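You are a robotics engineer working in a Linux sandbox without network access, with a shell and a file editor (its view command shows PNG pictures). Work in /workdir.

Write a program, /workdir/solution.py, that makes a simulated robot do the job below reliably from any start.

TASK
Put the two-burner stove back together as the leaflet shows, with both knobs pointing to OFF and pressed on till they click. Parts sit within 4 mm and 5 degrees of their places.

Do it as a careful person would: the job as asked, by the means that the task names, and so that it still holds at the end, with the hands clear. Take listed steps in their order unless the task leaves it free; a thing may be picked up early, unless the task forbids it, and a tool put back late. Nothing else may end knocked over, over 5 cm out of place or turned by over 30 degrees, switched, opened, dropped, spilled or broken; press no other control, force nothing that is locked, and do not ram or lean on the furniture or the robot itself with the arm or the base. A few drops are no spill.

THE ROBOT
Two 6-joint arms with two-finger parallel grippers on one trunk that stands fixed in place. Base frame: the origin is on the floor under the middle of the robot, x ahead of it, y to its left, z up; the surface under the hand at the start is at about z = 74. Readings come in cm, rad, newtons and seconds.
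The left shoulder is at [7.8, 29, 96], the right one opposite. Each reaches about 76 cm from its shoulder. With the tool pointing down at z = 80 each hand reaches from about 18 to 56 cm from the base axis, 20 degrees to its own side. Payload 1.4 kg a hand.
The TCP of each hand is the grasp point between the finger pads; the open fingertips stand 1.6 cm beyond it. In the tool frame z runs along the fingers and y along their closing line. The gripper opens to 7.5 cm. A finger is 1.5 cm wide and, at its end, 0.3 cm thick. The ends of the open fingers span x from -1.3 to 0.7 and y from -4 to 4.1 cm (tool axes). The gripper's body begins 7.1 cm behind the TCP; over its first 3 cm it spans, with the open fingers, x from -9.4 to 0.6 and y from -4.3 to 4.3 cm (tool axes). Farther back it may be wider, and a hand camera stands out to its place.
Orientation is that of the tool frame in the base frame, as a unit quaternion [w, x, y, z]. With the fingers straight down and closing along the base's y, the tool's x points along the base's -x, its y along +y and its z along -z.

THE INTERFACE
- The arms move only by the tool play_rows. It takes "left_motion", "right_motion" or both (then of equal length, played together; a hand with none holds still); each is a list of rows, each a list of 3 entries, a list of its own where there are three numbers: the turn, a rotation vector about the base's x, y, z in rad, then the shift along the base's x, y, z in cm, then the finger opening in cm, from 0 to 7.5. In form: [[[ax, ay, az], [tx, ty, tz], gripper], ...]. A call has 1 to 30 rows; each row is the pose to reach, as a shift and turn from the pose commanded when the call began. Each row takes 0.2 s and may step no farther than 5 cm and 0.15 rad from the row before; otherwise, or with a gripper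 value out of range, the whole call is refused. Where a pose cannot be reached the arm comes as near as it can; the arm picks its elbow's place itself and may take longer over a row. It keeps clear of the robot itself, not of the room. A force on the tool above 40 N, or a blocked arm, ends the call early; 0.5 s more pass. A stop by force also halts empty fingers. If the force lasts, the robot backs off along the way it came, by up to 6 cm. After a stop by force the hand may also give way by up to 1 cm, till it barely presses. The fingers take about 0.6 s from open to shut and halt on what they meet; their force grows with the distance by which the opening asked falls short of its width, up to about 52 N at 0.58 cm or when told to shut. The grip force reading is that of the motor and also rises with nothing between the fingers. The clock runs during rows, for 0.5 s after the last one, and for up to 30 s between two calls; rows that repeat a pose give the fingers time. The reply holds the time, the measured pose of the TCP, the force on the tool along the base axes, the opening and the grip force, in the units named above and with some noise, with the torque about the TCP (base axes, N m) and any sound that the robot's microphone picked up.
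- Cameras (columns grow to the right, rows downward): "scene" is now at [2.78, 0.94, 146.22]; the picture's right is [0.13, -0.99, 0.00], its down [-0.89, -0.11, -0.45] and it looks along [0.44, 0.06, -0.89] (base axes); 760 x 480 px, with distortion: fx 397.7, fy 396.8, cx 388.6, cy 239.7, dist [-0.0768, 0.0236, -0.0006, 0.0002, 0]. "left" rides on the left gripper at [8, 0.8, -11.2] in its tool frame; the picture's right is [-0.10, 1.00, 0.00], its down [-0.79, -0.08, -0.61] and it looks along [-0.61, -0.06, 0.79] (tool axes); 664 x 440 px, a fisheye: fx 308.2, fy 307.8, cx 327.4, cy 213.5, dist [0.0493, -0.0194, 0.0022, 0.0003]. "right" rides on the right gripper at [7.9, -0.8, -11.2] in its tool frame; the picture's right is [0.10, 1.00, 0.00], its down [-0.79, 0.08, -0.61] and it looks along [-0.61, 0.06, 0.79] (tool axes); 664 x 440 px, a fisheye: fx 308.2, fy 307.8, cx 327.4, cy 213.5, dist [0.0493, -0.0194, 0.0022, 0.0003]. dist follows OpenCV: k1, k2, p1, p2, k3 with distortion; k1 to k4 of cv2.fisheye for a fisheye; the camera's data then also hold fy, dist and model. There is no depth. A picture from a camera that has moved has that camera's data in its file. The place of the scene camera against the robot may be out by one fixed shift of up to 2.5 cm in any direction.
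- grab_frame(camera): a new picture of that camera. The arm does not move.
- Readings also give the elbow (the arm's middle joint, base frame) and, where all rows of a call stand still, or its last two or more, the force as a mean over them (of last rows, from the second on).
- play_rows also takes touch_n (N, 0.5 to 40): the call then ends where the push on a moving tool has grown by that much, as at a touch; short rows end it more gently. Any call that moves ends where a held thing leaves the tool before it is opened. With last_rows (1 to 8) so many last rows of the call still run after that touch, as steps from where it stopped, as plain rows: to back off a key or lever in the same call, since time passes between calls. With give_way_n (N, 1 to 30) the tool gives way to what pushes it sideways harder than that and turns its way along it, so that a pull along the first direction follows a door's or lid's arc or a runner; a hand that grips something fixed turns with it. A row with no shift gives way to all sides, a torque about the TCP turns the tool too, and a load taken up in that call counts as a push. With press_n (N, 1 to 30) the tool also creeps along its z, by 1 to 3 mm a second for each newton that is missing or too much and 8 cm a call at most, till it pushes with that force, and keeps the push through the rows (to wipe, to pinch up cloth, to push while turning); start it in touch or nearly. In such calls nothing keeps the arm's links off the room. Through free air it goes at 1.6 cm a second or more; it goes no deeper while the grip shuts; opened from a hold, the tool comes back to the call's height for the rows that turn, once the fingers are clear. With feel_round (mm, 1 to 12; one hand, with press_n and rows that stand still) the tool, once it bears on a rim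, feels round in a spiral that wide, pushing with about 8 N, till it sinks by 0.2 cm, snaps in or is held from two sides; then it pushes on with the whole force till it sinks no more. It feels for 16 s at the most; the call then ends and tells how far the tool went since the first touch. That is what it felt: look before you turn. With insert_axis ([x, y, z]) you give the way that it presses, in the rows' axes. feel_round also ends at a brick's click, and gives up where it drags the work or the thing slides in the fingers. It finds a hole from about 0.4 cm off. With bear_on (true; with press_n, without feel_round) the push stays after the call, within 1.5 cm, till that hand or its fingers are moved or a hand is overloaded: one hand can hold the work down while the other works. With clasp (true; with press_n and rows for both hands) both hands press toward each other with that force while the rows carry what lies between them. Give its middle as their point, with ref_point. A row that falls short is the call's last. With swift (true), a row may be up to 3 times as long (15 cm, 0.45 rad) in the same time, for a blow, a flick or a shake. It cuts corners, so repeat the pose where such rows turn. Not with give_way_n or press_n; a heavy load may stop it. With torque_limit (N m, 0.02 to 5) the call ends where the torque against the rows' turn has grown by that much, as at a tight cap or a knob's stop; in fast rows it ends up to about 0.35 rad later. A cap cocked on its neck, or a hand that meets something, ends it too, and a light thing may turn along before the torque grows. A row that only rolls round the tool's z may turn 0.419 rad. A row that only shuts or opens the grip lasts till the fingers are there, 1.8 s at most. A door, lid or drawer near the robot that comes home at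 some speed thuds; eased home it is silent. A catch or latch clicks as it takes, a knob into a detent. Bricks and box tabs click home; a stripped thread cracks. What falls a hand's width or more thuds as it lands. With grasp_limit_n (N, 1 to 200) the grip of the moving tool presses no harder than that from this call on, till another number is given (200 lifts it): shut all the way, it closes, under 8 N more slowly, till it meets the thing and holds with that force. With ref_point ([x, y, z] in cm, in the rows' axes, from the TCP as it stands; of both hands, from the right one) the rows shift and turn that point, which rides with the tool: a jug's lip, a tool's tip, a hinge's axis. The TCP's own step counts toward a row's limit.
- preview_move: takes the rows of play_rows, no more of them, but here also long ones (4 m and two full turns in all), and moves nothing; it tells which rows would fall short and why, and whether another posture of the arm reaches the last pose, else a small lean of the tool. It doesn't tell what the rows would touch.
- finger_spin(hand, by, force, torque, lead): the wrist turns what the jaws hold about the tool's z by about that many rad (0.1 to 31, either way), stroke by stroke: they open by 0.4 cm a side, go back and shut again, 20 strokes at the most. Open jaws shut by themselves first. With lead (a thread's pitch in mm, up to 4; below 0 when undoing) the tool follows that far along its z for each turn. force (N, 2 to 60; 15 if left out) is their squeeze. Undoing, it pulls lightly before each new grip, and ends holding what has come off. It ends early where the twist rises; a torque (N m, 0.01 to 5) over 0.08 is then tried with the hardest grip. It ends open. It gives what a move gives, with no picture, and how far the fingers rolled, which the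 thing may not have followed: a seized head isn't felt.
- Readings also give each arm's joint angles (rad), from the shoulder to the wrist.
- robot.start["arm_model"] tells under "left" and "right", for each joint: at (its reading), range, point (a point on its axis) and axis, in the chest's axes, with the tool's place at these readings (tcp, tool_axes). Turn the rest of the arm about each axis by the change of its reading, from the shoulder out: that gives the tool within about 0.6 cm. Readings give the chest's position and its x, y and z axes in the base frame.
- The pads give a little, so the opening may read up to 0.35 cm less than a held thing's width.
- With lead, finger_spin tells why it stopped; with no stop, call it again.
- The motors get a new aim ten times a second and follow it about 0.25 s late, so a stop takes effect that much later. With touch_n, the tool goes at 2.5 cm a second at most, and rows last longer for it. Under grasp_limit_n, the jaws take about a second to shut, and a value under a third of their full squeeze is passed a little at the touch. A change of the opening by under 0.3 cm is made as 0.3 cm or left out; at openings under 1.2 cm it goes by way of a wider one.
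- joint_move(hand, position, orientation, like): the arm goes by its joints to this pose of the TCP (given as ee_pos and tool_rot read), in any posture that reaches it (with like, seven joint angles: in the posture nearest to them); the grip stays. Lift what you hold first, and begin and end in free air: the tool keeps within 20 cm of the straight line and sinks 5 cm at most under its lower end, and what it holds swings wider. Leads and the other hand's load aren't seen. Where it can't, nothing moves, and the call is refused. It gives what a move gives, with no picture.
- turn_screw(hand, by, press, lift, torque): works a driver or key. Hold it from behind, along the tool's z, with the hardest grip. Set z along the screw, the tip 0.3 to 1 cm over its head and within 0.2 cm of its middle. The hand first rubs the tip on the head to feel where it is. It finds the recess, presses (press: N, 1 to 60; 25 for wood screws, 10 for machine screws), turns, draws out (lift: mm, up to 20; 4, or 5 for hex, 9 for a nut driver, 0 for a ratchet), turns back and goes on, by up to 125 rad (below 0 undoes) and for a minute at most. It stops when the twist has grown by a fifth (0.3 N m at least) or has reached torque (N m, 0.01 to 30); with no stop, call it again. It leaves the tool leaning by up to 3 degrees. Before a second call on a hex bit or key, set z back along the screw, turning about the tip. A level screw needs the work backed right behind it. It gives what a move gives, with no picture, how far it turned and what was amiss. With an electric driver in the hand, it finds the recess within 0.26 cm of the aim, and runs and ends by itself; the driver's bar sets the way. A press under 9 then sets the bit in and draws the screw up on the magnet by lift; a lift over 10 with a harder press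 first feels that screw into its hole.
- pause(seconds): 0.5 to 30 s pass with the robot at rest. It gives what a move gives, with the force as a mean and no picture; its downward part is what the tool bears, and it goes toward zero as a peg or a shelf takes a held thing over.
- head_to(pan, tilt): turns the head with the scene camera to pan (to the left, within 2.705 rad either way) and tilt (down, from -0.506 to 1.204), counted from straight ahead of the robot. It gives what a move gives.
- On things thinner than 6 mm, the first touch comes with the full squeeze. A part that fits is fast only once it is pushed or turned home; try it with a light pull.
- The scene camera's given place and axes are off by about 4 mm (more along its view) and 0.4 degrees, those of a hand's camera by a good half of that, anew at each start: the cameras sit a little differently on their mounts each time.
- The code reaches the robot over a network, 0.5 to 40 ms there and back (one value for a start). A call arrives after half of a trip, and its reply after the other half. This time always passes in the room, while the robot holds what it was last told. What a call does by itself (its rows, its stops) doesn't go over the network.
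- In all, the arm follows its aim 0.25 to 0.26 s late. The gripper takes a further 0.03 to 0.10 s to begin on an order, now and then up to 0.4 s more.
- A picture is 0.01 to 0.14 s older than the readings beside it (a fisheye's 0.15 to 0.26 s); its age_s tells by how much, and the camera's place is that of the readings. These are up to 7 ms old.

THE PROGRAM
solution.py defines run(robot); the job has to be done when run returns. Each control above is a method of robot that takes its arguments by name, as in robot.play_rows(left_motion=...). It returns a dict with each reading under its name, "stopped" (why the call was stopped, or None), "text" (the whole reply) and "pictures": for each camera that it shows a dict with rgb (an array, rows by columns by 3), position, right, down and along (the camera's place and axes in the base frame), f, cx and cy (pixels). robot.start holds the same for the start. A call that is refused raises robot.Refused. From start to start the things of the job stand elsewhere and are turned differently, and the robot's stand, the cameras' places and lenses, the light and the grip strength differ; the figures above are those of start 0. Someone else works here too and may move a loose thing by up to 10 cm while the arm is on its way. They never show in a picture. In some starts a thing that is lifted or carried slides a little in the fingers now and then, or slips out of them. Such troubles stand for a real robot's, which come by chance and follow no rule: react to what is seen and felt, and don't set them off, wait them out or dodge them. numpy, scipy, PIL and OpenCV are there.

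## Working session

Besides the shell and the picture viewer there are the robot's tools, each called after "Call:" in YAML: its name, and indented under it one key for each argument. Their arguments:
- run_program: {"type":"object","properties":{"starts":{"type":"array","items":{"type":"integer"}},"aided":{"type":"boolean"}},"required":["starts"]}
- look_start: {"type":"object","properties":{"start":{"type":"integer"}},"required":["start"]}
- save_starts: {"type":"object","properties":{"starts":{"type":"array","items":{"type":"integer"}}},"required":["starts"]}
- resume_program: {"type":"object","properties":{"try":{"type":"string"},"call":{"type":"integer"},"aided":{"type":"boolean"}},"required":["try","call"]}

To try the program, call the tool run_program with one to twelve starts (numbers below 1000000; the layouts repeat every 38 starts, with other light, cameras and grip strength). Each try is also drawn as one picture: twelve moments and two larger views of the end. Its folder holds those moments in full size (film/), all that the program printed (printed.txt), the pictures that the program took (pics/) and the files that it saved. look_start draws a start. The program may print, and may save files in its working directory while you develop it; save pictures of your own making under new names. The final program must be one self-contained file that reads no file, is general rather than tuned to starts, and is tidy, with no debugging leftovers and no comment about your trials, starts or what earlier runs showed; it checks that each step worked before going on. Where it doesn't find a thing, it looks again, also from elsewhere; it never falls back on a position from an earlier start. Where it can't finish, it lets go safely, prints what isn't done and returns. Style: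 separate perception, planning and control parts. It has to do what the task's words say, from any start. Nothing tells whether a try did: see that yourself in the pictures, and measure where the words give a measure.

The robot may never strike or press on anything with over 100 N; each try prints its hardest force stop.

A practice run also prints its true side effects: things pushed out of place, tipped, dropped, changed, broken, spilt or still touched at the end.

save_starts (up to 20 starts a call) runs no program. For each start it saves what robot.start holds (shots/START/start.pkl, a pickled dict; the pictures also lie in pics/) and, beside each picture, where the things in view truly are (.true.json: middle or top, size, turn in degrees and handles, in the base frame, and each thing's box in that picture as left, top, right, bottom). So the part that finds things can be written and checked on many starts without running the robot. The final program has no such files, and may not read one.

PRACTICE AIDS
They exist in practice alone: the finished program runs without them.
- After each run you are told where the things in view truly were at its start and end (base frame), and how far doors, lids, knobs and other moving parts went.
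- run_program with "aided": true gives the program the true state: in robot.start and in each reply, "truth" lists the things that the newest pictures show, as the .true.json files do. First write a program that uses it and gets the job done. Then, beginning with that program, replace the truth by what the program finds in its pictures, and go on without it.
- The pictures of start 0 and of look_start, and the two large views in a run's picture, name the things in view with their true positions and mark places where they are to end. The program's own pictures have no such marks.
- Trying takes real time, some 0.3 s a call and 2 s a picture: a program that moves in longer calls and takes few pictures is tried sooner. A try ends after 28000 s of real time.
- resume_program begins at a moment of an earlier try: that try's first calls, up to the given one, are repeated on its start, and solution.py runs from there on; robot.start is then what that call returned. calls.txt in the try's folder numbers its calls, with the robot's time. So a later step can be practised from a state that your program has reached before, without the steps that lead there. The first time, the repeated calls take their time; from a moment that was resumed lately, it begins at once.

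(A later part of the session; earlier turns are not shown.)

```bash
cd /workdir/dev; cat src/2_perception.py
```

```text
# ======================================================================================
# Perception
# ======================================================================================

GAMMA = 2.2
LEAST_SCORE = {PAN: 0.45, SUPPORT: 0.6, KNOB: 0.5, CAP["left"]: 0.5, CAP["right"]: 0.5}


def sample(image, pixels):
    u, v = pixels[..., 0].astype(np.float32), pixels[..., 1].astype(np.float32)
    return cv2.remap(image, u, v, cv2.INTER_LINEAR, borderMode=cv2.BORDER_REPLICATE)


class View:
    """One picture with its lens and the camera's pose."""

    def __init__(self, picture):
        rgb = picture["rgb"].astype(np.float32)
        self.image = cv2.GaussianBlur(rgb, (0, 0), 0.7)
        self.light = cv2.GaussianBlur(255 * (rgb / 255) ** GAMMA, (0, 0), 0.6)
        self.focal = np.array([picture["f"], picture.get("fy", picture["f"])])
        self.centre = np.array([picture["cx"], picture["cy"]])
        self.distortion = np.array(picture.get("dist", np.zeros(5)), float)
        self.fisheye = picture.get("model") == "fisheye"
        axes = np.array([picture["right"], picture["down"], picture["along"]], float).T
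        self.camera = pose(picture["position"], Rotation.from_matrix(axes).as_matrix())
        self.usable = np.zeros(rgb.shape[:2], np.uint8)
        self.usable[3:-3, 3:-3] = 1
        if self.fisheye:
            v, u = np.indices(self.usable.shape)
            self.usable[np.hypot(u - self.centre[0], v - self.centre[1]) > 1.07 * self.focal[0]] = 0

    @property
    def eye(self):
        return self.camera[:3, 3]

    def project(self, points):
        x, y, z = np.moveaxis((points - self.eye) @ self.camera[:3, :3], -1, 0)
        k = self.distortion
        if self.fisheye:
            radius = np.hypot(x, y) + 1e-9
            angle = np.arctan2(radius, z)
            scale = angle * np.polyval(np.r_[k[3::-1], 1], np.minimum(angle ** 2, 2.5)) / radius
            return np.stack([x * scale, y * scale], -1) * self.focal + self.centre
        x, y = x / np.maximum(z, 1e-3), y / np.maximum(z, 1e-3)
        square = np.minimum(x * x + y * y, 2.5)
        scale = np.polyval([k[4], k[1], k[0], 1], square) + 2 * (k[2] * y + k[3] * x)
        return np.stack([x * scale + k[3] * square, y * scale + k[2] * square], -1) * self.focal + self.centre

    def shows(self, pixels):
        u, v = np.moveaxis(np.clip(np.round(pixels), 0, np.array(self.usable.shape[::-1]) - 1).astype(int), -1, 0)
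        return self.usable[v, u] > 0

    def leave_out(self, corners, margin=4):
        """Ignore the part of the picture that a convex body covers."""
        rim = np.vstack([corners + (np.roll(corners, 1, 0) - corners) * share for share in (0, 0.33, 0.66)])
        hull = cv2.convexHull(self.project(rim).round().astype(np.int32))
        cv2.fillConvexPoly(self.usable, hull, 0)
        cv2.polylines(self.usable, [hull], True, 0, 2 * margin + 1)


@dataclass
class Sighting:
    pose: np.ndarray
    score: float = 0.0          # share of the visible outline that lies on edges in the picture
    seen: float = 0.0           # share of the outline that is visible
    covariance: np.ndarray = None


def visible_outline(view, frame, bodies, blockers):
    """The visible outline of bodies, given as (shape, pose in frame), and its share of the whole."""
    placed = [(shape, frame @ local) for shape, local in bodies]
    pieces, total = [], 0.0
    for index, (shape, place) in enumerate(placed):
        rows = shape.outline(carried(inv(place), view.eye))
        points = carried(place, rows[:, :3])
        keep = view.shows(view.project(points))
        for other, other_place in placed[:index] + placed[index + 1:] + list(blockers):
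            local, eye = carried(inv(other_place), points), carried(inv(other_place), view.eye)
            for solid in other.solids[:1] if other is STOVE else other.solids:
                keep &= ~solid.hides(local, eye, 0.1)
        local = bodies[index][1]
        total += rows[:, 10].sum()
        pieces.append(np.c_[carried(local, rows[:, :3]), rows[:, 3:6] @ local[:3, :3].T,
                            rows[:, 6:9] @ local[:3, :3].T, rows[:, 9:]][keep])
    rows = np.vstack(pieces)
    return rows, rows[:, 10].sum() / total


def edges_near(view, rows, frame, reach):
    """Along each row's normal in the picture: where edges lie (px) and how clear they are."""
    pixels = view.project(carried(frame, rows[:, :3]))
    tangent = view.project(carried(frame, rows[:, :3] + 0.02 * rows[:, 3:6])) - pixels
    tangent /= norm(tangent, axis=1, keepdims=True) + 1e-9
    outward = view.project(carried(frame, rows[:, :3] + 0.02 * rows[:, 6:9])) - pixels
    normal = tangent[:, ::-1] * (1, -1)
    normal *= np.where((outward * normal).sum(1) < 0, -1, 1)[:, None]
    steps = np.arange(-reach - 3, reach + 4.0)
    across = pixels[:, None] + steps[:, None] * normal[:, None]
    profile = np.mean([sample(view.light, across + s * tangent[:, None]) for s in (-1, 0, 1)], axis=0)
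    slope = (profile[:, 2:] - profile[:, :-2]) / 2
    size = np.sqrt((slope ** 2).mean(2))
    before, here, after = size[:, :-2], size[:, 1:-1], size[:, 2:]
    peak = (here >= before) & (here > after) & (slope[:, 1:-1].sum(2) * rows[:, 9, None] >= 0)
    offset = steps[2:-2] + np.where(peak, 0.5 * (before - after) / np.minimum(before - 2 * here + after, -1e-6), 0)
    grey = (profile[:, 2:-2].mean(2) / 255 + 1e-4) ** (1 / GAMMA)
    contrast = here / (GAMMA * grey ** (GAMMA - 1)) / (7.6 * grey + 1.5)
    return pixels, normal, offset, np.where(peak & (contrast > 0.5), contrast ** 2 / (1 + contrast ** 2), 0)


def fit(view, bodies, guess, doubt, blockers=(), pivot=None, reaches=(8, 5, 3, 2, 2), start=None):
    """Move rigidly joined bodies from a guessed pose till their outline lies on the picture's edges.

    doubt is the guess's covariance: three turns about the pivot, then three shifts.
    """
    pivot = guess[:3, 3] if pivot is None else pivot
    prior, frame = inv(doubt), guess if start is None else start
    step = np.r_[turn_of(frame @ inv(guess)), carried(frame @ inv(guess), pivot) - pivot]
    for reach in reaches:
        rows, seen = visible_outline(view, frame, bodies, blockers)
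        if len(rows) < 10:
            return Sighting(guess)
        origin, normal, offset, clarity = edges_near(view, rows, frame, reach)
        for width in reach * np.array([0.6, 0.45, 0.35]):
            points = carried(frame, rows[:, :3])
            pixels = view.project(points)
            by_shift = np.stack([((view.project(points + 0.01 * axis) - pixels) * normal).sum(1) / 0.01
                                 for axis in np.eye(3)], 1)
            jacobian = np.c_[np.cross(points - pivot - step[3:], by_shift), by_shift]
            misses = offset - ((pixels - origin) * normal).sum(1)[:, None]
            matches = clarity * np.exp(-0.5 * (misses / width) ** 2)
            best = np.arange(len(rows)), matches.argmax(1)
            weight = matches[best] * rows[:, 10]
            weighted = jacobian.T * weight / (2 * width) ** 2
            information = weighted @ jacobian + prior
            step = step + np.linalg.solve(information, weighted @ misses[best] - prior @ step)
            frame = pose(pivot + step[3:], turn(step[:3])) @ pose(-pivot) @ guess
    return Sighting(frame, weight.sum() / rows[:, 10].sum(), seen, inv(information))


def fit_from_around(view, bodies, guess, doubt, blockers=(), pivot=None, enough=0.7, sizes=(1,)):
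    """Like fit, but also from starts to each side of the guess, unless one is good enough."""
    pivot = guess[:3, 3] if pivot is None else pivot
    best, steps = Sighting(guess), np.linalg.cholesky(doubt).T
    for step in np.vstack([np.zeros(6)] + [sign * size * steps for size in sizes for sign in (1, -1)]):
        start = pose(pivot + step[3:], turn(step[:3])) @ pose(-pivot) @ guess
        sighting = fit(view, bodies, start, doubt, blockers, pivot, (12, 8, 5, 3, 2, 2))
        best = max(best, sighting, key=lambda option: option.score)
        if best.score > enough:
            break
    return fit(view, bodies, guess, doubt, blockers, pivot, (2, 2), best.pose) if best.score else best


def spread(lean, yaw, shift, rise):
    """A covariance from how far a pose may be out, in degrees and cm."""
    return np.diag([lean * DEG, lean * DEG, yaw * DEG, shift, shift, rise]) ** 2


def alone(shape):
    return [(shape, np.eye(4))]


class TopView:
    """The picture laid onto level planes over a patch of the table, for a search by templates."""

    def __init__(self, view, centre, half, cell):
        self.view, self.cell, self.planes = view, cell, {}
        self.grid = np.stack(np.meshgrid(*(c + np.arange(-h, h, cell) for c, h in zip(centre, half)),
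                                         indexing="ij"), -1)

    def edges(self, height):
        """Edge direction, as cosine and sine of the doubled angle, weighted by clarity."""
        if height not in self.planes:
            pixels = self.view.project(np.dstack([self.grid, np.full(self.grid.shape[:2], height)]))
            top = sample(self.view.image, pixels)
            dx, dy = cv2.Sobel(top, -1, 0, 1) / 8, cv2.Sobel(top, -1, 1, 0) / 8
            usable = cv2.erode(self.view.shows(pixels).astype(np.uint8), np.ones((3, 3), np.uint8))
            scale = usable / ((dx * dx + dy * dy).mean(2) + (0.03 * top.mean(2) + 1.5) ** 2)
            self.planes[height] = (dx * dx - dy * dy).mean(2) * scale, (2 * dx * dy).mean(2) * scale
        return self.planes[height]

    def match(self, rows, floor, yaw):
        """How well the level edges among the rows match with their origin at each cell."""
        rows = rows[np.abs(rows[:, 5]) < 0.5]
        rotation, layers = turn(UP * yaw), np.round((floor + rows[:, 2]) / 0.7)
        cells = np.round((rows[:, :3] @ rotation.T)[:, :2] / self.cell).astype(int)
        tangent = rows[:, 3:6] @ rotation.T
        angle, size, score = 2 * np.arctan2(tangent[:, 0], -tangent[:, 1]), np.abs(cells).max(0), 0
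        for layer in np.unique(layers):
            share = rows[:, 10] * (layers == layer) / rows[:, 10].sum()
            for plane, wave in zip(self.edges(0.7 * layer), (np.cos, np.sin)):
                kernel = np.zeros(2 * size + 1, np.float32)
                np.add.at(kernel, tuple((cells + size).T), wave(angle) * share)
                score = score + cv2.filter2D(plane, -1, kernel, borderType=cv2.BORDER_CONSTANT)
        return score

    def candidates(self, shape, floor, yaws, count):
        """The upright poses of a shape that match best, as (match, pose)."""
        rows = shape.outline(UP * 100)
        scores = np.array([self.match(rows, floor, yaw) for yaw in yaws])
        best, found, clear = scores.max(0), [], int(1.5 / self.cell)
        for _ in range(count):
            i, j = np.unravel_index(best.argmax(), best.shape)
            found.append((best[i, j], upright(np.r_[self.grid[i, j], floor], yaws[scores[:, i, j].argmax()])))
            cv2.circle(best, (int(j), int(i)), clear, -1, -1)
        return found


def surface_colour(view, shape, frame):
    """The middling colour of a round part's top, or None if too little of it shows."""
    height, share = {PAN: (0.1, 0.6), KNOB: (0.72, 0.6)}.get(shape, (shape.height - 0.1, 0.88))
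    pixels = view.project(carried(frame, circle(height, shape.radius * share)[:, :3]))
    pixels = pixels[view.shows(pixels)]
    return np.median(sample(view.image, pixels[None])[0], axis=0) + 1 if len(pixels) > 5 else None


def colour_mismatch(view, shape, frame, grey=None):
    """How unlike its kind a small part's colour is; grey is that of a drip pan in the same picture."""
    if shape in (PAN, SUPPORT):
        return 0.0
    colour = surface_colour(view, shape, frame)
    if colour is None:
        return 1.0
    if grey is None:
        return float(((colour[0] - colour[2]) / colour.sum() > 0.14) != (shape.colour is BRASS))
    miss = np.log(colour / grey / shape.colour)
    return norm(miss - miss.mean()) * (0.4 if shape.colour is BRASS else 1) + max(abs(miss.mean()) - 0.25, 0)


def trial_yaws(shape):
    return np.arange(0, shape.period, (4 if shape is SUPPORT else 15) * DEG) if shape.period else np.zeros(1)


def search(view, shape, floor, centre, half, yaws, doubt, cell=0.2, count=3, blockers=()):
    """Sightings of a shape that stands within half of centre, the best first."""
    top = TopView(view, centre, np.add(half, shape.radius), cell)
    found = [fit(view, alone(shape), guess, doubt, blockers) for _, guess in top.candidates(shape, floor, yaws, count)]
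    return sorted(found, key=lambda sighting: -sighting.score * min(1, 2 * sighting.seen))


def find_stove_from_hand(view, expected):
    """The stove in a hand camera's picture while that camera's pose may be out by several degrees."""
    given, found = view.camera, []
    for lean in product((-3 * DEG, 0, 3 * DEG), repeat=2):
        view.camera = nudged(given, np.r_[lean, 0, 0, 0, 0])
        top = TopView(view, expected[:2, 3], STOVE.HALF + 9, 0.3)
        yaws = yaw_of(expected) + np.arange(-6, 7, 1.5) * DEG
        found += [(match, given @ inv(view.camera) @ guess) for match, guess in top.candidates(STOVE, expected[2, 3], yaws, 1)]
    view.camera = given
    found.sort(key=lambda candidate: -candidate[0])
    return max((fit(view, alone(STOVE), guess, spread(3, 2, 1, 2), reaches=(14, 10, 7, 5, 3, 2, 2))
                for _, guess in found[:5]), key=lambda sighting: sighting.score)


def find_stove_from_above(view):
    """The stove in the scene camera's picture."""
    top = TopView(view, (45, 0), (40, 50), 0.35)
    found = [candidate for height in (78, 80, 82)
             for candidate in top.candidates(STOVE, height, np.arange(-16, 17, 2) * DEG, 2)]
    found.sort(key=lambda candidate: -candidate[0])
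    return max((fit(view, alone(STOVE), guess, spread(0.4, 2, 1, 2)) for _, guess in found[:3]),
               key=lambda sighting: sighting.score)


def find_leaflet(view, stove):
    stand = raised(stove, LEAFLET.STAND - STOVE.HEIGHT)
    guesses = [stand @ upright((x, y, 0), yaw * DEG) for x, y, yaw in product(range(15, 28, 2), (-3, 3), (-6, 0, 6))]
    return max((fit(view, alone(LEAFLET), guess, spread(0.1, 3, 2, 0.1), [(STOVE, stove)], reaches=(12, 6, 3, 2))
                for guess in guesses), key=lambda sighting: sighting.score)


@dataclass(eq=False)
class Part:
    name: str
    shape: object
    side: str                   # of the burner or stem that it belongs to
    seat: np.ndarray            # its place in the stove's frame
    plunge: float               # how far it sinks into or round what takes it
    base: "Part" = None         # the part that it rests on
    pose: np.ndarray = None     # where it was last seen; None if unknown or in a hand
    seated: bool = False


def parts_in_order():
    """The twelve parts, step by step as the leaflet shows them."""
    stacks = []
    for side, size in (("left", "large"), ("right", "small")):
        def on_burner(height):
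            return pose(np.r_[STOVE.BURNER[side], height])
        cup = Part(f"{size} burner cup", CUP[side], side, on_burner(0.23), 0.95)
        ring = Part(f"{size} flame ring", RING[side], side, on_burner(1.67), 0.6, cup)
        stacks.append([Part(f"{side} drip pan", PAN, side, on_burner(0), 1.2), cup, ring,
                       Part(f"{size} burner cap", CAP[side], side, on_burner(2.85), 0.45, ring),
                       Part(f"{side} pan support", SUPPORT, side, on_burner(0), 1.2),
                       Part(f"{side} knob", KNOB, side, pose(np.r_[STOVE.STEM[side], 0.18]), 1.2)])
    return [part for step in zip(*stacks) for part in step]


@dataclass
class World:
    """What is known of the table, in the frame of the scene camera's first picture, levelled."""
    stove: np.ndarray
    fixtures: list = field(default_factory=list)        # (shape, pose) of trays and leaflet
    parts: list = field(default_factory=parts_in_order)

    def floor_at(self, point):
        """The height of the stove's top, a tray's floor or the table under a point."""
        def covers(shape, frame):
            return (np.abs(carried(inv(frame), np.r_[point[:2], 0])[:2]) < shape.HALF).all()
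        if covers(STOVE, self.stove):
            return self.stove[2, 3]
        on_tray = any(covers(shape, frame) for shape, frame in self.fixtures if shape is TRAY)
        return self.stove[2, 3] - STOVE.HEIGHT + TRAY.FLOOR * on_tray

    def things(self, without=None):
        return [(STOVE, self.stove)] + [(part.shape, part.pose) for part in self.parts
                                        if part.pose is not None and part is not without]

    def assembly(self, without=None):
        """The stove and what sits on it, in the stove's frame."""
        return alone(STOVE) + [(part.shape, inv(self.stove) @ part.pose) for part in self.parts
                               if part.seated and part is not without]

    def place_for(self, part):
        """Where a part is to go, in the stove's frame: midway between its seat and what it rests on."""
        place = part.seat.copy()
        if part.base is not None:
            place[:2, 3] += 0.6 * (inv(self.stove) @ part.base.pose - part.base.seat)[:2, 3]
        return place

    def is_free_for(self, part, frame):
        """Whether a sighting could be this part, rather than a print on the leaflet or another thing."""
        point = frame[:3, 3]
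        for shape, place in self.fixtures:
            x, y, _ = carried(inv(place), point)
            if shape is LEAFLET and x > 0 and abs(y) < LEAFLET.HALF + 0.2 * x:
                return False
        return all(norm((other.pose - frame)[:2, 3]) > (1.0 if other.seated else 3.0)
                   for other in self.parts if other.pose is not None and other is not part)


def survey(view, world, wanted):
    """Look for the wanted parts in a scene picture, and give a pose to those that show."""
    top = TopView(view, world.stove[:2, 3] + (6, 0), (44, 78), 0.2)
    floors = (world.stove[2, 3] - STOVE.HEIGHT + TRAY.FLOOR, world.stove[2, 3])
    for group in ([PAN], [SUPPORT], [*RING.values(), *CAP.values(), *CUP.values(), KNOB]):
        parts = [part for part in wanted if part.shape in group]
        greys = [surface_colour(view, PAN, part.pose) for part in world.parts if part.shape is PAN and part.pose is not None]
        greys = [grey for grey in greys if grey is not None]
        spots = []      # for each place where something shows: {shape: (worth, pose)}
        for shape, floor in product(dict.fromkeys(part.shape for part in parts), floors):
            for _, guess in top.candidates(shape, floor, trial_yaws(shape), 12):
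                if abs(world.floor_at(guess[:3, 3]) - floor) > 1 or not world.is_free_for(parts[0], guess):
                    continue
                sighting = fit(view, alone(shape), guess, spread(2, 8, 0.4, 0.2), reaches=(3, 2, 2))
                worth = (sighting.score - LEAST_SCORE.get(shape, 0.3)
                         - 0.5 * colour_mismatch(view, shape, sighting.pose, np.mean(greys, axis=0) if greys else None))
                if worth > 0:
                    spot = next((spot for spot in spots for _, frame in spot.values()
                                 if norm((frame - sighting.pose)[:2, 3]) < max(shape.radius, 3)), None)
                    if spot is None:
                        spots.append(spot := {})
                    if worth > spot.get(shape, (0,))[0]:
                        spot[shape] = worth, sighting.pose
        worths = np.zeros((len(parts), len(spots)))
        for (i, part), (j, spot) in product(enumerate(parts), enumerate(spots)):
            if part.shape in spot:
                worth, frame = spot[part.shape]
                worths[i, j] = 1 + worth - 1e-4 * norm((world.stove @ part.seat - frame)[:2, 3])
        for i, j in zip(*linear_sum_assignment(worths, maximize=True)):
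            if worths[i, j] > 0:
                frame = spots[j][parts[i].shape][1]
                note("survey", parts[i].name, frame[:2, 3], worths[i, j] - 1, np.sort(worths[i])[::-1][:4] - 1)
                parts[i].pose = upright(np.r_[frame[:2, 3], world.floor_at(frame[:3, 3])], yaw_of(frame))


def find_part(view, world, part, half=13):
    """A part in a hand camera's picture, on or near where it was last seen; None if it doesn't show."""
    shape, centre, blockers = part.shape, part.pose[:2, 3], world.things(without=part)
    for sighting in search(view, shape, part.pose[2, 3], centre, (half, half), trial_yaws(shape),
                           spread(3, 8, 0.5, 0.5), 0.15, 5, blockers):
        note("  candidate", part.name, sighting.pose[:3, 3], sighting.score, sighting.seen)
        if convincing(view, shape, sighting) and world.is_free_for(part, sighting.pose):
            return sighting.pose
    return None


def convincing(view, shape, sighting):
    return (sighting.score > LEAST_SCORE.get(shape, 0.45) and sighting.seen > 0.3
            and colour_mismatch(view, shape, sighting.pose) < 0.5)


def follow_part(view, shape, expected, doubt, blockers=(), pivot=None):
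    """A part close to where it is expected; None if it isn't there."""
    sighting = fit_from_around(view, alone(shape), expected, doubt, blockers, pivot, sizes=(1, 2))
    note("  follow", type(shape).__name__, gap(expected, sighting.pose) * KK, sighting.score, sighting.seen)
    return sighting.pose if convincing(view, shape, sighting) else None
```

```bash
cd /workdir/dev; cat src/3_arm.py src/4_plan.py
```

```text
# ======================================================================================
# Planning: the arm
# ======================================================================================

SHOULDER_OFFSET, UPPER_ARM, FOREARM, ELBOW_BEND, WRIST, HAND, HAND_OFFSET = 2.0, 26.4, 25.22, 0.2406, 7.4, 16.65, 4.35
JOINT_LOW = np.array([-2.583, -1.536, ELBOW_BEND + 0.17, -1.536, 0.035, -2.059])
JOINT_HIGH = np.array([2.583, 2.059, 3.054, 1.536, 3.107, 2.059])


def arm_base(hand):
    return np.array([6.0, 30.0 * SIDE[hand], 96.0])


def bearing(hand, point):
    offset = point[:2] - arm_base(hand)[:2]
    return np.arctan2(offset[1], offset[0])


def tool_rotation(yaw, tilt=0.0, roll=0.0):
    """Fingers down, then tilted forward about their closing line, then yawed; roll is about the fingers."""
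    return turn(UP * yaw) @ turn(-ACROSS * tilt) @ np.diag([-1.0, 1, -1]) @ turn(UP * roll)


def solve_arm(hand, tool):
    """The joint angles for a tool pose, and each joint's axis and a point on it."""
    x, z = tool[:3, 0], tool[:3, 2]
    wrist = tool[:3, 3] - HAND * z - HAND_OFFSET * x
    swing = bearing(hand, wrist)
    out, normal = np.array([np.cos(swing), np.sin(swing), 0]), np.array([-np.sin(swing), np.cos(swing), 0])
    pitch = np.arctan2(z @ out, z[2]) % (2 * np.pi)
    link = out * np.sin(pitch) + UP * np.cos(pitch)
    shoulder, forearm_end = arm_base(hand) + SHOULDER_OFFSET * out, wrist - WRIST * link
    span = forearm_end - shoulder
    bend = np.arccos(np.clip((span @ span - UPPER_ARM ** 2 - FOREARM ** 2) / (2 * UPPER_ARM * FOREARM), -1, 1))
    lift = np.arctan2(span @ out, span[2]) - np.arctan2(FOREARM * np.sin(bend), UPPER_ARM + FOREARM * np.cos(bend))
    elbow, hinge = shoulder + UPPER_ARM * (out * np.sin(lift) + UP * np.cos(lift)), np.cross(normal, link)
    angles = np.array([swing, lift, bend + ELBOW_BEND, pitch - lift - bend - ELBOW_BEND,
                       np.pi / 2 + np.arcsin(np.clip(z @ normal, -1, 1)),
                       np.arctan2(x @ np.cross(z, hinge), x @ hinge)])
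    return (angles, np.array([UP, normal, normal, normal, -hinge, z]),
            np.array([arm_base(hand), shoulder, elbow, forearm_end, wrist, wrist]))


def joint_margin(hand, tool):
    """How far the joint nearest to its limit is from it; not above 0 where the pose is out of reach."""
    angles = solve_arm(hand, tool)[0]
    return min((angles - JOINT_LOW).min(), (JOINT_HIGH - angles).min())


def within_reach(hand, tool):
    """A pose moved toward or away from the arm's base as little as keeps the joints off their limits."""
    swing = bearing(hand, tool[:3, 3])
    outward = np.array([np.cos(swing), np.sin(swing), 0])
    options = (pose(outward * sign * distance) @ tool for distance in np.arange(0, 15, 0.4) for sign in (-1, 1))
    return next((option for option in options if joint_margin(hand, option) > 0.08), tool)


class Calibration:
    """Relates the pose that an arm reads to the pose where its tool truly is, by a Kalman filter.

    The unknowns are six joint offsets, a turn and a shift of the tool on the wrist, a shift of the
    whole arm against the room, and a last turn and shift that fade away from the newest sighting.
    """
    PRIOR = np.repeat([1.3 * DEG, 1.3 * DEG, 2 * DEG, 0.5, 1.5, 0.45 * DEG, 0.2], 3)

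    def __init__(self, hand):
        self.hand, self.sighted_at = hand, np.eye(4)
        self.errors, self.covariance = np.zeros(21), np.diag(self.PRIOR ** 2)

    def influence(self, reading):
        _, axes, points = solve_arm(self.hand, reading)
        result = np.c_[np.zeros((6, 15)), np.eye(6)]
        result[:, :6] = np.c_[axes, np.cross(axes, reading[:3, 3] - points)].T
        result[:3, 6:9] = result[3:, 9:12] = reading[:3, :3]
        result[3:, 12:15] = np.eye(3)
        return result

    def lasting(self, reading):
        """For each unknown, the share of it that still holds at this reading."""
        step = gap(self.sighted_at, reading)
        return np.r_[np.ones(15), np.full(6, 0.96 * np.exp(-(norm(step[:3]) / 0.7) ** 2 - (norm(step[3:]) / 22) ** 2))]

    def error_at(self, reading):
        return self.influence(reading) @ (self.lasting(reading) * self.errors)

    def covariance_at(self, reading):
        lasting = self.lasting(reading)
        return np.outer(lasting, lasting) * self.covariance + np.diag((1 - lasting ** 2) * self.PRIOR ** 2)

    def true_pose(self, reading):
        return nudged(reading, self.error_at(reading))

    def doubt(self, reading):
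        """The covariance of true_pose."""
        influence = self.influence(reading)
        return influence @ self.covariance_at(reading) @ influence.T

    def reading_for(self, true):
        reading = true
        for _ in range(3):
            reading = nudged(true, -self.error_at(reading))
        return reading

    def learn(self, reading, true, doubt_left):
        """Take in a pose that was fitted to a picture, beginning with true_pose and its doubt."""
        covariance, doubt = self.covariance_at(reading), self.doubt(reading)
        gain = covariance @ self.influence(reading).T @ inv(doubt)
        self.errors = self.lasting(reading) * self.errors + gain @ (gap(reading, true) - self.error_at(reading))
        self.covariance, self.sighted_at = covariance - gain @ (doubt - doubt_left) @ gain.T, reading


# ======================================================================================
# Planning: grasps, routes and paths
# ======================================================================================

TILTS = np.array([0, 8, 15, 21, 27, 32, 36, 40, 43]) * DEG
LOOK_HEIGHT = 6.0


@dataclass(eq=False)
class Grasp:
    tool: np.ndarray            # the tool's pose in the part's frame
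    width: float                # between the pads while they hold
    opening: float              # on the way in and out
    way_out: np.ndarray         # a shift, in the part's frame, that takes the open fingers clear
    cost: float
    play: tuple                 # how far the part may turn (degrees) and shift in the fingers, in the tool's axes

    def doubt(self, tool):
        axes = np.kron(np.eye(2), tool[:3, :3]) * np.multiply(self.play, [DEG] * 3 + [1] * 3)
        return axes @ axes.T

    @property
    def clear(self):
        return pose(self.way_out) @ self.tool

    @property
    def lift(self):
        """How far the lower finger raises the part as it shuts."""
        return self.tool[:3, 1] * np.sign(np.round(self.tool[2, 1], 3)) * (self.opening - self.width) / 2


def pinch(shape, point, tip_height, yaw, width, opening, tilt):
    """From above: the pads meet at a point, with the fingers' lowest corner at tip_height."""
    rotation, above = tool_rotation(yaw, tilt), point[2] - tip_height
    behind = above * np.tan(tilt)
    before = min(above / max(np.tan(tilt), 1e-6), (Fingers.NEAR - Fingers.FAR) * np.cos(tilt))
    corner = point - UP * above - turn(UP * yaw)[:, 0] * (before - behind) / 2
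    return Grasp(pose(corner - rotation @ (Fingers.NEAR, 0, Fingers.TIP), rotation), width, opening,
                 UP * (shape.height - tip_height + 0.9), (tilt / (25 * DEG)) ** 2, (2, 5, 2, 0.3, 0.15, 0.3))


def rim_pinch(lower_tip, slant, roll, width, opening, cost):
    """Aslant toward the part's middle, with one finger under its rim and the other over it."""
    rotation = tool_rotation(0, slant, roll)
    upward = np.array([np.cos(slant), 0, np.sin(slant)])
    return Grasp(pose(lower_tip + upward * opening / 2 - rotation[:, 2] * Fingers.TIP, rotation), width, opening,
                 -2.6 * rotation[:, 2], cost, (5, 3, 3, 0.25, 0.2, 0.25))


def grasps_for(shape):
    if shape is PAN:
        return [rim_pinch((-6.15, 0, 0.35), 56 * DEG, roll, 0.4, 1.5, 0) for roll in (np.pi / 2, -np.pi / 2)]
    if shape is SUPPORT:
        ways = [((-4.1, 0, 4.75), 3.9, 0, 0.45, 2.5)]
    elif shape is KNOB:
        ways = [((0, 0, 1.6), 0.95, yaw, 1.06, 2.8) for yaw in (0, np.pi)]
    else:
        middle = (shape.band_bottom + shape.height) / 2 - 0.1
        ways = [((0, 0, middle), shape.band_bottom - 0.2, 0, 2 * shape.radius, min(2 * shape.radius + 1.6, 7.5))]
    return [pinch(shape, *way, tilt) for way, tilt in product(ways, TILTS)]


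def gripper_points(opening):
    """Points on the outside of the fingers, the gripper's body and the camera, in the tool's frame."""
    depth, thickness = np.array(Fingers.THICKNESS + ((-7.0, 2.45),))[::-1].T
    points = [(x, sign * (opening / 2 + share * np.interp(z, depth, thickness)), z)
              for z in (Fingers.TIP, 1.0, 0.2, -1.0, -2.4, -3.8, -5.4, -7.0)
              for x in np.linspace(Fingers.NEAR, Fingers.FAR - Fingers.FLARE * (Fingers.TIP - z), 3)
              for sign, share in product((1, -1), (0, 1))]
    points += product(np.linspace(-9.4, 0.6, 5), np.linspace(-4.3, 4.3, 5), (-7.1, -10.1))
    points += product((5.8, 8.0, 10.2), (-3, 0, 3), (-9.3, -13.4))
    return np.array(points)


def underside_points(shape):
    reach = shape.radius * (1.42 if shape is SUPPORT else 1)
    return np.vstack([circle(0, reach * share, step=2)[:, :3] for share in (1, 0.6, 0.2)])


def clearance(points, obstacles):
    """About the least distance from points to any obstacle; negative if one lies inside."""
    least, middle = np.inf, points.mean(0)
    for shape, frame in obstacles:
        if shape is LEAFLET or norm((frame[:3, 3] - middle)[:2]) < 1.5 * shape.radius + 20:
            local = carried(inv(frame), points)
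            least = min(least, min(solid.distance(local).min() for solid in shape.solids))
    return least


def yaw_choices(shape, frame):
    """The poses that a part may be taken to have because it looks the same in each."""
    step = shape.period or 15 * DEG
    return [frame @ upright((0, 0, 0), yaw) for yaw in np.arange(0, 2 * np.pi - 0.01, step)]


@dataclass
class Leg:
    """One carry: a hand takes the part as it lies at source and sets it down at target."""
    hand: str
    grasp: Grasp
    source: np.ndarray
    target: np.ndarray
    cost: float
    final: bool = False


class Planner:
    def __init__(self, world, calibrations):
        self.world, self.calibrations = world, calibrations

    def obstacles(self, without=None):
        return self.world.things(without) + self.world.fixtures

    def reach_cost(self, hand, tool):
        """Rises as the arm nears a joint's limit or twists its wrist; infinite out of reach."""
        angles = solve_arm(hand, self.calibrations[hand].reading_for(tool))[0]
        room = np.minimum(angles - JOINT_LOW, JOINT_HIGH - angles)
        if room.min() < 0.14:
            return np.inf
        return 0.25 * angles[5] ** 2 + ((np.maximum(0.5 - room, 0) / 0.3) ** 2).sum()

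    def best_stance(self, hand, part, grasp, frame):
        """The cheapest way to hold a part that stands at frame with this grasp, as (cost, part's pose)."""
        obstacles, points = self.obstacles(part), gripper_points(grasp.opening)
        options = [(self.reach_cost(hand, choice @ grasp.tool), choice) for choice in yaw_choices(part.shape, frame)]
        best = (np.inf, None)
        for cost, choice in sorted(options, key=lambda option: option[0]):
            if cost >= best[0]:
                break
            tool = choice @ grasp.tool
            placed = carried(tool, points)
            room = clearance(placed, [thing for thing in obstacles if not self.bears(thing, frame)])
            room = min(room, (placed[:, 2] - frame[2, 3])[points[:, 2] < -7].min() - 0.5)
            if room > 0.1:
                cost += (max(1.0 - room, 0) / 0.5) ** 2 + min(self.reach_cost(hand, raised(tool, 3)) / 4, 3)
                best = min(best, (cost, choice), key=lambda option: option[0])
        return best

    def bears(self, thing, frame):
        """Whether a thing belongs to the stack that a part at frame rests on, which the grasps allow for."""
        shape, place = thing
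        return shape not in (STOVE, PAN, TRAY) and norm((place - frame)[:2, 3]) < 1

    def best_leg(self, part, source, target, stances):
        def stance(hand, grasp, frame):
            key = hand, grasp, frame.tobytes()
            if key not in stances:
                stances[key] = self.best_stance(hand, part, grasp, frame)
            return stances[key]
        best = Leg(None, None, None, None, np.inf)
        for hand, grasp in product(SIDE, stances.setdefault("grasps", grasps_for(part.shape))):
            if grasp.cost < best.cost:
                taking, start = stance(hand, grasp, source)
                if grasp.cost + taking < best.cost:
                    setting, end = stance(hand, grasp, target)
                    if grasp.cost + taking + setting < best.cost:
                        best = Leg(hand, grasp, start, end, grasp.cost + taking + setting)
        return best

    def resting_places(self, part):
        """Free places on the stove's top where a part can be set down and taken anew."""
        spots = [(-2, 0), (4, 0), (-9, 12), (-9, -12), (-9, 18), (-9, -18)]
        places = [self.world.stove @ upright((x, y, 0), yaw) for x, y in spots
                  for yaw in (np.arange(4) * np.pi / 2 if part.shape is KNOB else [0])]
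        return [place for place in places
                if clearance(carried(raised(place, 0.5), underside_points(part.shape)), self.obstacles(part)) > 0.4]

    def next_leg(self, part):
        """The first carry of the cheapest route to the part's seat, or None if there is no route."""
        stances, goal = {}, self.world.stove @ self.world.place_for(part)
        best = self.best_leg(part, part.pose, goal, stances)
        best.final, total = True, best.cost
        detour = 4.0
        for place in self.resting_places(part) if total > detour else []:
            first = self.best_leg(part, part.pose, place, stances)
            if first.cost + detour < total:
                cost = first.cost + detour + self.best_leg(part, place, goal, stances).cost
                if cost < total:
                    best, total = first, cost
        return best if total < np.inf else None

    def path(self, hand, start, end, points):
        """Poses, as the arm reads them, from start to end and as low as is safe; None if there are none."""
        obstacles, calibration = self.obstacles(), self.calibrations[hand]
        start, end = calibration.reading_for(start), calibration.reading_for(end)
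        for height in np.arange(min(start[2, 3], end[2, 3]), 105, 1.5):
            up, across, down = arch(hand, start, end, height)
            if all(clearance(carried(calibration.true_pose(tool), points), obstacles) > 1.5 for tool in across):
                return up + across + down
        return None


def arch(hand, start, end, height):
    """Poses up from start to a height, across, and down to end, all within reach."""
    first, last = (raised(tool, max(height - tool[2, 3], 0)) for tool in (start, end))
    up = [raised(start, rise) for rise in np.arange(2, height - start[2, 3] - 0.5, 2)]
    down = [raised(end, rise) for rise in np.arange(0, height - end[2, 3] - 0.5, 2)[::-1]]
    return [[within_reach(hand, tool) for tool in stretch] for stretch in (up, sweep(hand, first, last), down or [end])]


def sweep(hand, start, end):
    """Poses from start to end along an arc round the arm's base."""
    def coordinates(tool):
        swing, offset = bearing(hand, tool[:3, 3]), tool[:3, 3] - arm_base(hand)
        upended = tool[:3, :3] @ tool_rotation(0).T
        yaw = yaw_of(upended)
        return np.r_[swing, norm(offset[:2]), offset[2], wrapped(yaw - swing), turn_of(turn(-UP * yaw) @ upended)]
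    first, last = coordinates(start), coordinates(end)
    count = int(max(norm(gap(start, end)[3:]) / 2.5, np.abs(last - first)[3:].max() / 0.15)) + 2
    return [pose(arm_base(hand) + (radius * np.cos(swing), radius * np.sin(swing), height),
                 turn(UP * (swing + yaw)) @ turn(lean) @ tool_rotation(0))
            for swing, radius, height, yaw, *lean in np.linspace(first, last, count)]
```

```bash
cd /workdir/dev; cat src/5_control.py src/6_task.py; cat tail.py
```

```text
# ======================================================================================
# Control
# ======================================================================================

class Setback(Exception):
    """A step went wrong in a way that another attempt may mend."""


class Link:
    """Calls the robot and keeps its newest readings."""

    def __init__(self, robot):
        self.robot, self.readings, self.sounds = robot, robot.start, []

    def call(self, name, **arguments):
        reply = getattr(self.robot, name)(**arguments)
        if "left_ee_pos" in reply:
            self.readings = reply
        if reply.get("heard"):
            self.sounds.append(reply["heard"])
        return reply

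    def view(self, camera):
        return View(self.call("grab_frame", camera=camera)["pictures"][camera])


class Arm:
    """Moves one tool to poses in the room and takes pictures with its camera."""
    ROW_SHIFT, ROW_TURN, ROWS = 3.0, 0.13, 30

    def __init__(self, link, hand):
        self.link, self.hand = link, hand
        self.calibration = Calibration(hand)
        self.mount_error = np.eye(4)
        self.aim, self.opening = self.reading, min(self.width, 7.5)
        self.sag = np.zeros(6)      # how far from its aim the tool comes to rest

    @property
    def reading(self):
        w, x, y, z = self.link.readings[self.hand + "_tool_rot"]
        return pose(self.link.readings[self.hand + "_ee_pos"], Rotation.from_quat([x, y, z, w]).as_matrix())

    @property
    def tool(self):
        return self.calibration.true_pose(self.reading)

    @property
    def doubt(self):
        return self.calibration.doubt(self.reading)

    @property
    def width(self):
        return self.link.readings[self.hand + "_gripper_width"]

    def play(self, aims, pace=1.0, **options):
        """Lead the aim through poses as the arm reads them. Returns whether a touch ended the move."""
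        rows, last = [], self.aim
        for aim in aims:
            step = gap(last, aim)
            count = int(max(norm(step[:3]) / self.ROW_TURN, norm(step[3:]) / self.ROW_SHIFT) / pace) + 1
            rows += [nudged(last, step * (index + 1) / count) for index in range(count)]
            last = aim
        for first in range(0, len(rows), self.ROWS):
            batch = rows[first:first + self.ROWS]
            motion = [[step[:3].tolist(), step[3:].tolist(), float(self.opening)]
                      for step in (gap(self.aim, row) for row in batch)]
            reply = self.link.call("play_rows", **{self.hand + "_motion": motion}, **options)
            stop = reply["stopped"] or "out of reach" * ("out of reach" in reply["text"])
            self.aim = self.reading if stop else batch[-1]
            if stop and "by as much as was asked" in stop:
                return True
            if stop:
                raise Setback(stop)
        return False

    def follow(self, tools, **options):
        return self.play([nudged(self.calibration.reading_for(tool), -self.sag) for tool in tools], **options)

    def settle(self, tool, run_up=1.8 * UP, tolerance=0.08):
        """Come slowly to a pose along one line, and again, till the sag on that line is allowed for."""
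        for share in (0.9, 0.6, 0.5, 0.5, 0.4):
            self.follow([pose(run_up * rest) @ tool for rest in (1, 1, 0.75, 0.5, 0.25, 0)])
            miss = gap(tool, self.tool)
            self.sag += share * miss
            if norm(miss[3:5]) < tolerance and abs(miss[5]) < 0.25 and norm(miss[:3]) < 1 * DEG:
                return

    def grip(self, opening, **options):
        self.opening = float(np.clip(opening, 0, 7.5))
        self.play([self.aim], **options)

    def look(self, calibrate_mount=False):
        """A picture from the hand, placed in the room as well as the calibration allows."""
        self.link.call("pause", seconds=0.5)        # the picture is older than the readings
        view, fingers = self.link.view(self.hand), Fingers(self.width)
        view.camera = inv(self.reading) @ view.camera
        if calibrate_mount:
            sighting = fit(view, alone(fingers), np.eye(4), spread(0.15, 0.15, 0.2, 0.2), pivot=view.eye)
            if sighting.score > 0.7:
                self.mount_error = inv(sighting.pose)
        view.camera = self.mount_error @ view.camera
        for hull in fingers.hulls():
            view.leave_out(hull)
        view.camera = self.tool @ view.camera
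        return view

    def correct(self, view, correction, doubt_left):
        """Take in that the newest view, and the tool with it, truly lies elsewhere."""
        self.calibration.learn(self.reading, correction @ self.tool, doubt_left)
        view.camera = correction @ view.camera


# ======================================================================================
# The task
# ======================================================================================

TRIAL_OFFSETS = np.array([(0, 0), (0, 0), (0.2, 0), (-0.2, 0), (0, 0.2), (0, -0.2)])


class Unfinished(Exception):
    pass


@dataclass
class Load:
    part: Part
    grasp: Grasp
    held: np.ndarray            # the part's pose in the tool's frame


def facing_like(shape, frame, wanted):
    """A part's pose, turned about its own axis as near to a wanted yaw as its symmetry allows."""
    miss = wrapped(yaw_of(wanted) - yaw_of(frame))
    return frame @ upright((0, 0, 0), miss - (wrapped(miss, shape.period) if shape.period else 0))


def levelled(frame):
    return upright(frame[:3, 3], yaw_of(frame))


class Job:
    def __init__(self, robot):
        self.link = Link(robot)
        self.arms = {hand: Arm(self.link, hand) for hand in SIDE}
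        self.world = self.planner = self.working = None

    def run(self):
        for arm in self.arms.values():
            self.park(arm)
        self.map_table()
        for hand in SIDE:
            self.calibrate(self.take_turn(hand))
        for part in self.world.parts:
            self.install(part)
        self.take_turn(None)

    # ---- getting about

    def park(self, arm):
        """Lift a hand and swing it aside, out of the other's way and the scene camera's view."""
        spot = np.array([14, 50 * SIDE[arm.hand], 99])
        arm.play(sum(arch(arm.hand, arm.reading, pose(spot, tool_rotation(bearing(arm.hand, spot))), 94), []))

    def take_turn(self, hand):
        if self.working not in (None, hand):
            self.park(self.arms[self.working])
        self.working = hand
        return self.arms.get(hand)

    def travel(self, arm, end, load=None):
        points = gripper_points(arm.opening)
        if load is not None:
            points = np.vstack([points, carried(load.held, underside_points(load.part.shape))])
        aims = self.planner.path(arm.hand, arm.tool, end, points)
        if aims is None:
            raise Setback("no clear way for the hand")
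        arm.play(aims, pace=1.0 if load is None else 0.7)

    # ---- looking

    def scene_view(self, pan):
        self.link.call("head_to", pan=pan, tilt=1.0)
        return self.link.view("scene")

    def map_table(self):
        for pan in (0.0, 0.25, -0.25):
            view = self.scene_view(pan)
            stove = find_stove_from_above(view)
            if stove.score > 0.5:
                break
        else:
            raise Unfinished("the stove isn't in sight")
        world = self.world = World(levelled(stove.pose))
        view.camera = world.stove @ inv(stove.pose) @ view.camera
        for sign in SIDE.values():
            tray = search(view, TRAY, world.stove[2, 3] - STOVE.HEIGHT, world.stove[:2, 3] + (3, 43 * sign), (14, 10),
                          np.arange(-16, 17, 2) * DEG, spread(0.2, 3, 1, 0.1), 0.35, 2, world.things())[0]
            if tray.score > 0.5:
                world.fixtures.append((TRAY, levelled(tray.pose)))
        world.fixtures.append((LEAFLET, find_leaflet(view, world.stove).pose))
        survey(view, world, world.parts)
        self.planner = Planner(world, {hand: arm.calibration for hand, arm in self.arms.items()})
        for part in world.parts:
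            note(part.name, None if part.pose is None else part.pose[:3, 3])

    def find_from_above(self, part):
        self.take_turn(None)
        for pan in (0.0, 0.5, -0.5):
            view = self.scene_view(pan)
            stove = fit(view, self.world.assembly(), self.world.stove, spread(0.4, 0.4, 0.5, 0.5))
            if stove.score > 0.4:
                view.camera = self.world.stove @ inv(stove.pose) @ view.camera
            survey(view, self.world, [part])
            if part.pose is not None:
                return
        raise Unfinished(f"the {part.name} isn't in sight")

    def calibrate(self, arm):
        """Look at the stove from several postures to learn where the hand truly is."""
        sign, world, sightings = SIDE[arm.hand], self.world, 0
        for x, y, height, yaw, tilt in ((-8, 12, 14, -15, 0), (-5, 6, 11, -10, 20), (-6, 16, 11, -75, 0), (-8, 6, 11, 25, 0)):
            spot = carried(world.stove, (x, sign * y, height))
            tools = [pose(spot + back * (arm_base(arm.hand) - spot) * (1, 1, 0), tool_rotation(sign * yaw * DEG, tilt * DEG))
                     for back in (0, 0.1, 0.2, 0.3)]
            self.travel(arm, min(tools, key=lambda tool: round(min(self.planner.reach_cost(arm.hand, tool), 99) / 2)))
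            view = arm.look(calibrate_mount=not sightings)
            stove = fit(view, alone(STOVE), world.stove, arm.doubt, pivot=arm.tool[:3, 3], reaches=(3, 2),
                        start=find_stove_from_hand(view, world.stove).pose)
            note("calibrate", arm.hand, stove.score, gap(arm.tool, world.stove @ inv(stove.pose) @ arm.tool) * KK)
            if stove.score > 0.55:
                arm.correct(view, world.stove @ inv(stove.pose), stove.covariance)
                sightings += 1
        if sightings < 2:
            raise Unfinished(f"the {arm.hand} hand's camera doesn't find the stove")

    def register(self, arm, view, part, place):
        """Correct the arm and its view by the stove and by what a part is to rest on. The part is now at place."""
        world = self.world
        landmarks = alone(STOVE) + ([(part.base.shape, inv(world.stove) @ part.base.pose)] if part.base else [])
        blockers = [(other.shape, other.pose) for other in world.parts
                    if other.pose is not None and other not in (part, part.base)] + [(part.shape, place)]
        stove = fit_from_around(view, landmarks, world.stove, arm.doubt, blockers, arm.tool[:3, 3], enough=0.6, sizes=(2,))
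        note("  stove", gap(arm.tool, world.stove @ inv(stove.pose) @ arm.tool) * KK, stove.score, stove.seen,
             "sd", np.sqrt(np.diag(stove.covariance))[3:] if stove.score else 0)
        if stove.score > 0.45:
            arm.correct(view, world.stove @ inv(stove.pose), stove.covariance)

    def watch_load(self, arm, load, register=True):
        """Measure how a part sits in the fingers. Returns where that puts it in the room."""
        view, tool = arm.look(), arm.tool
        seen = follow_part(view, load.part.shape, tool @ load.held, load.grasp.doubt(tool), pivot=tool[:3, 3])
        if seen is not None:
            load.held = inv(tool) @ seen
        if register:
            self.register(arm, view, load.part, tool @ load.held)
        return arm.tool @ load.held

    # ---- one part

    def install(self, part):
        for _ in range(5):
            if part.pose is None:
                self.find_from_above(part)
            leg = self.planner.next_leg(part)
            if leg is None:
                raise Unfinished(f"the {part.name} is out of reach")
            note("==", part.name, leg.hand, "final" if leg.final else "rest", "cost", leg.cost, "tilt",
                 np.arccos(-leg.grasp.tool[2, 2]) / DEG, "yaws", yaw_of(leg.source) / DEG, yaw_of(leg.target) / DEG)
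            arm = self.take_turn(leg.hand)
            try:
                self.put(arm, self.pick(arm, part, leg), leg)
                self.check(arm, part, leg)
            except Setback as reason:
                note("SETBACK", str(reason)[:80], arm.width)
                arm.grip(leg.grasp.opening)
                arm.play([within_reach(arm.hand, raised(arm.reading, rise)) for rise in (2, 4)])
            if part.seated:
                return
        raise Unfinished(f"the {part.name} won't go into its place")

    def pick(self, arm, part, leg):
        shape, grasp, world = part.shape, leg.grasp, self.world
        arm.opening = grasp.opening
        self.travel(arm, raised(leg.source @ grasp.clear, 4))
        expected, part.pose = part.pose, find_part(arm.look(), world, part)
        if part.pose is None or norm((part.pose - expected)[:2, 3]) > 1.5:
            raise Setback("it isn't where it was")

        def stance():
            frame = part.pose if lean_of(part.pose) > 4 * DEG else levelled(part.pose)
            return facing_like(shape, frame, leg.source)
        run_up = stance()[:3, :3] @ grasp.way_out * 0.5
        arm.settle(stance() @ grasp.clear, run_up, 0.3)
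        seen = follow_part(arm.look(), shape, part.pose, spread(2, 5, 0.4, 0.4), world.things(without=part))
        if seen is None:
            raise Setback("it isn't where it was")
        part.pose = seen
        tool = stance() @ grasp.tool
        arm.settle(stance() @ grasp.clear, run_up, 0.15)
        touched = arm.follow([tool], pace=0.16, touch_n=12)
        miss = gap(tool, arm.tool)
        arm.grip(0)
        note("  grip", miss * KK, touched, "width", arm.width, grasp.width)
        if abs(arm.width - grasp.width) > 0.6:
            raise Setback("the fingers have missed it")
        load, part.pose = Load(part, grasp, inv(grasp.tool) @ pose(grasp.lift)), None
        arm.play([within_reach(arm.hand, raised(arm.aim, rise)) for rise in (1, 2, 3)])
        self.watch_load(arm, load, register=False)
        note("  in hand", gap(tool @ inv(grasp.tool), tool @ load.held) * KK)
        return load

    def line_up(self, arm, load, goal):
        for _ in range(3):
            arm.settle(goal @ inv(load.held))
            miss = gap(self.watch_load(arm, load), goal)
            note("  servo", miss * KK)
            if norm(miss[3:5]) < 0.13 and abs(miss[5]) < 0.4 and norm(miss[:3]) < 2.5 * DEG:
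                return

    def put(self, arm, load, leg):
        part, goal = load.part, leg.target
        hover = (part.plunge if leg.final else 0.3) + 0.55
        self.travel(arm, raised(goal @ inv(load.held), hover + LOOK_HEIGHT), load)
        self.watch_load(arm, load)
        for offset in TRIAL_OFFSETS:
            self.line_up(arm, load, pose(np.r_[offset, hover]) @ goal)
            touched = arm.follow([pose(np.r_[offset, -0.15]) @ goal @ inv(load.held)], pace=0.16, touch_n=12)
            miss = gap(goal, self.watch_load(arm, load))
            note("  down", miss * KK, touched, self.link.readings[arm.hand + "_contact_force"])
            if miss[5] < 0.5 * part.plunge or not leg.final:
                break
            arm.play([raised(arm.aim, hover + 0.5)], pace=0.3)
        if part.shape is KNOB and leg.final:
            arm.play([arm.aim] * 10, press_n=20, insert_axis=[0, 0, -1])
        if load.grasp.lift[2] > 0:
            arm.follow([raised(arm.tool, load.grasp.lift[2])])
        arm.grip(min(load.grasp.opening, arm.width + 1.4))
        out = pose(goal[:3, :3] @ load.grasp.way_out) @ arm.aim
        arm.play([within_reach(arm.hand, aim) for aim in (out, raised(out, 3))], pace=0.4)

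    def check(self, arm, part, leg):
        """Look at a part that has been let go."""
        view = arm.look()
        self.register(arm, view, part, leg.target)
        part.pose = follow_part(view, part.shape, leg.target, spread(3, 3, 0.3, 0.3), self.world.things(without=part))
        if part.pose is not None:
            miss = gap(leg.target, part.pose)
            part.seated = leg.final and norm(miss[3:5]) < 0.4 and miss[5] < 0.5 * part.plunge
            note("  placed", inv(self.world.stove) @ part.pose[:, 3], part.seated)


def run(robot):
    job = Job(robot)
    try:
        job.run()
    except Unfinished as reason:
        print("Not done:", reason)

# ---------------- DEV TAIL ----------------
import pickle, traceback, time
KK = np.r_[[1 / DEG] * 3, 1, 1, 1]
np.set_printoptions(precision=2, suppress=True, linewidth=200)
_LOG, _OUT, _TRUTH = [], [], {}
def note(*a):
    _OUT.append(f"[{len(_LOG)},{sum(e[0]=='grab_frame' for e in _LOG)-1}] " + " ".join(f"{x:.2f}" if isinstance(x, (float, np.floating)) else str(x) for x in a))
class _Rec:
    def __init__(s, r): s.r = r; s.start = r.start; s.Refused = r.Refused
    def __getattr__(s, n):
        def f(**k):
            r = getattr(s.r, n)(**k); _LOG.append((n, k, dict(r, pictures={c: {a: b for a, b in p.items() if a != 'rgb'} for c, p in (r.get('pictures') or {}).items()}), None))
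            for t in r.get('truth') or []:
                if t['name'] in ('two-burner stove', 'stove leaflet') or 'tray' in t['name']: continue
                old = _TRUTH.setdefault(t['name'], [])
                if n == 'grab_frame' and not any(np.allclose(o, t['centre'], atol=.3) for o in old):
                    if len(_LOG) > 30: note('      T', t['name'], t['centre'], t.get('tilt'))
                    old.append(t['centre'])
            extra = [l for l in r.get('text', '').split('\n') if any(w in l.lower() for w in ('sound', 'heard', 'click', 'thud', 'reach', 'slid', 'left the'))]
            extra = [l for l in extra if l != r.get('stopped')]
            if r.get('stopped') or extra: note('   !!', n, (r.get('stopped') or '').split(';')[0], extra)
            return r
        return f
_run = run
def run(robot):
    try: _run(_Rec(robot))
    except Exception: print(traceback.format_exc()[-1500:])
    finally:
        note('cpu', time.process_time())
        open('notes.txt', 'w').write('\n'.join(_OUT) + '\n'); pickle.dump(_LOG, open('log.pkl', 'wb'))
```

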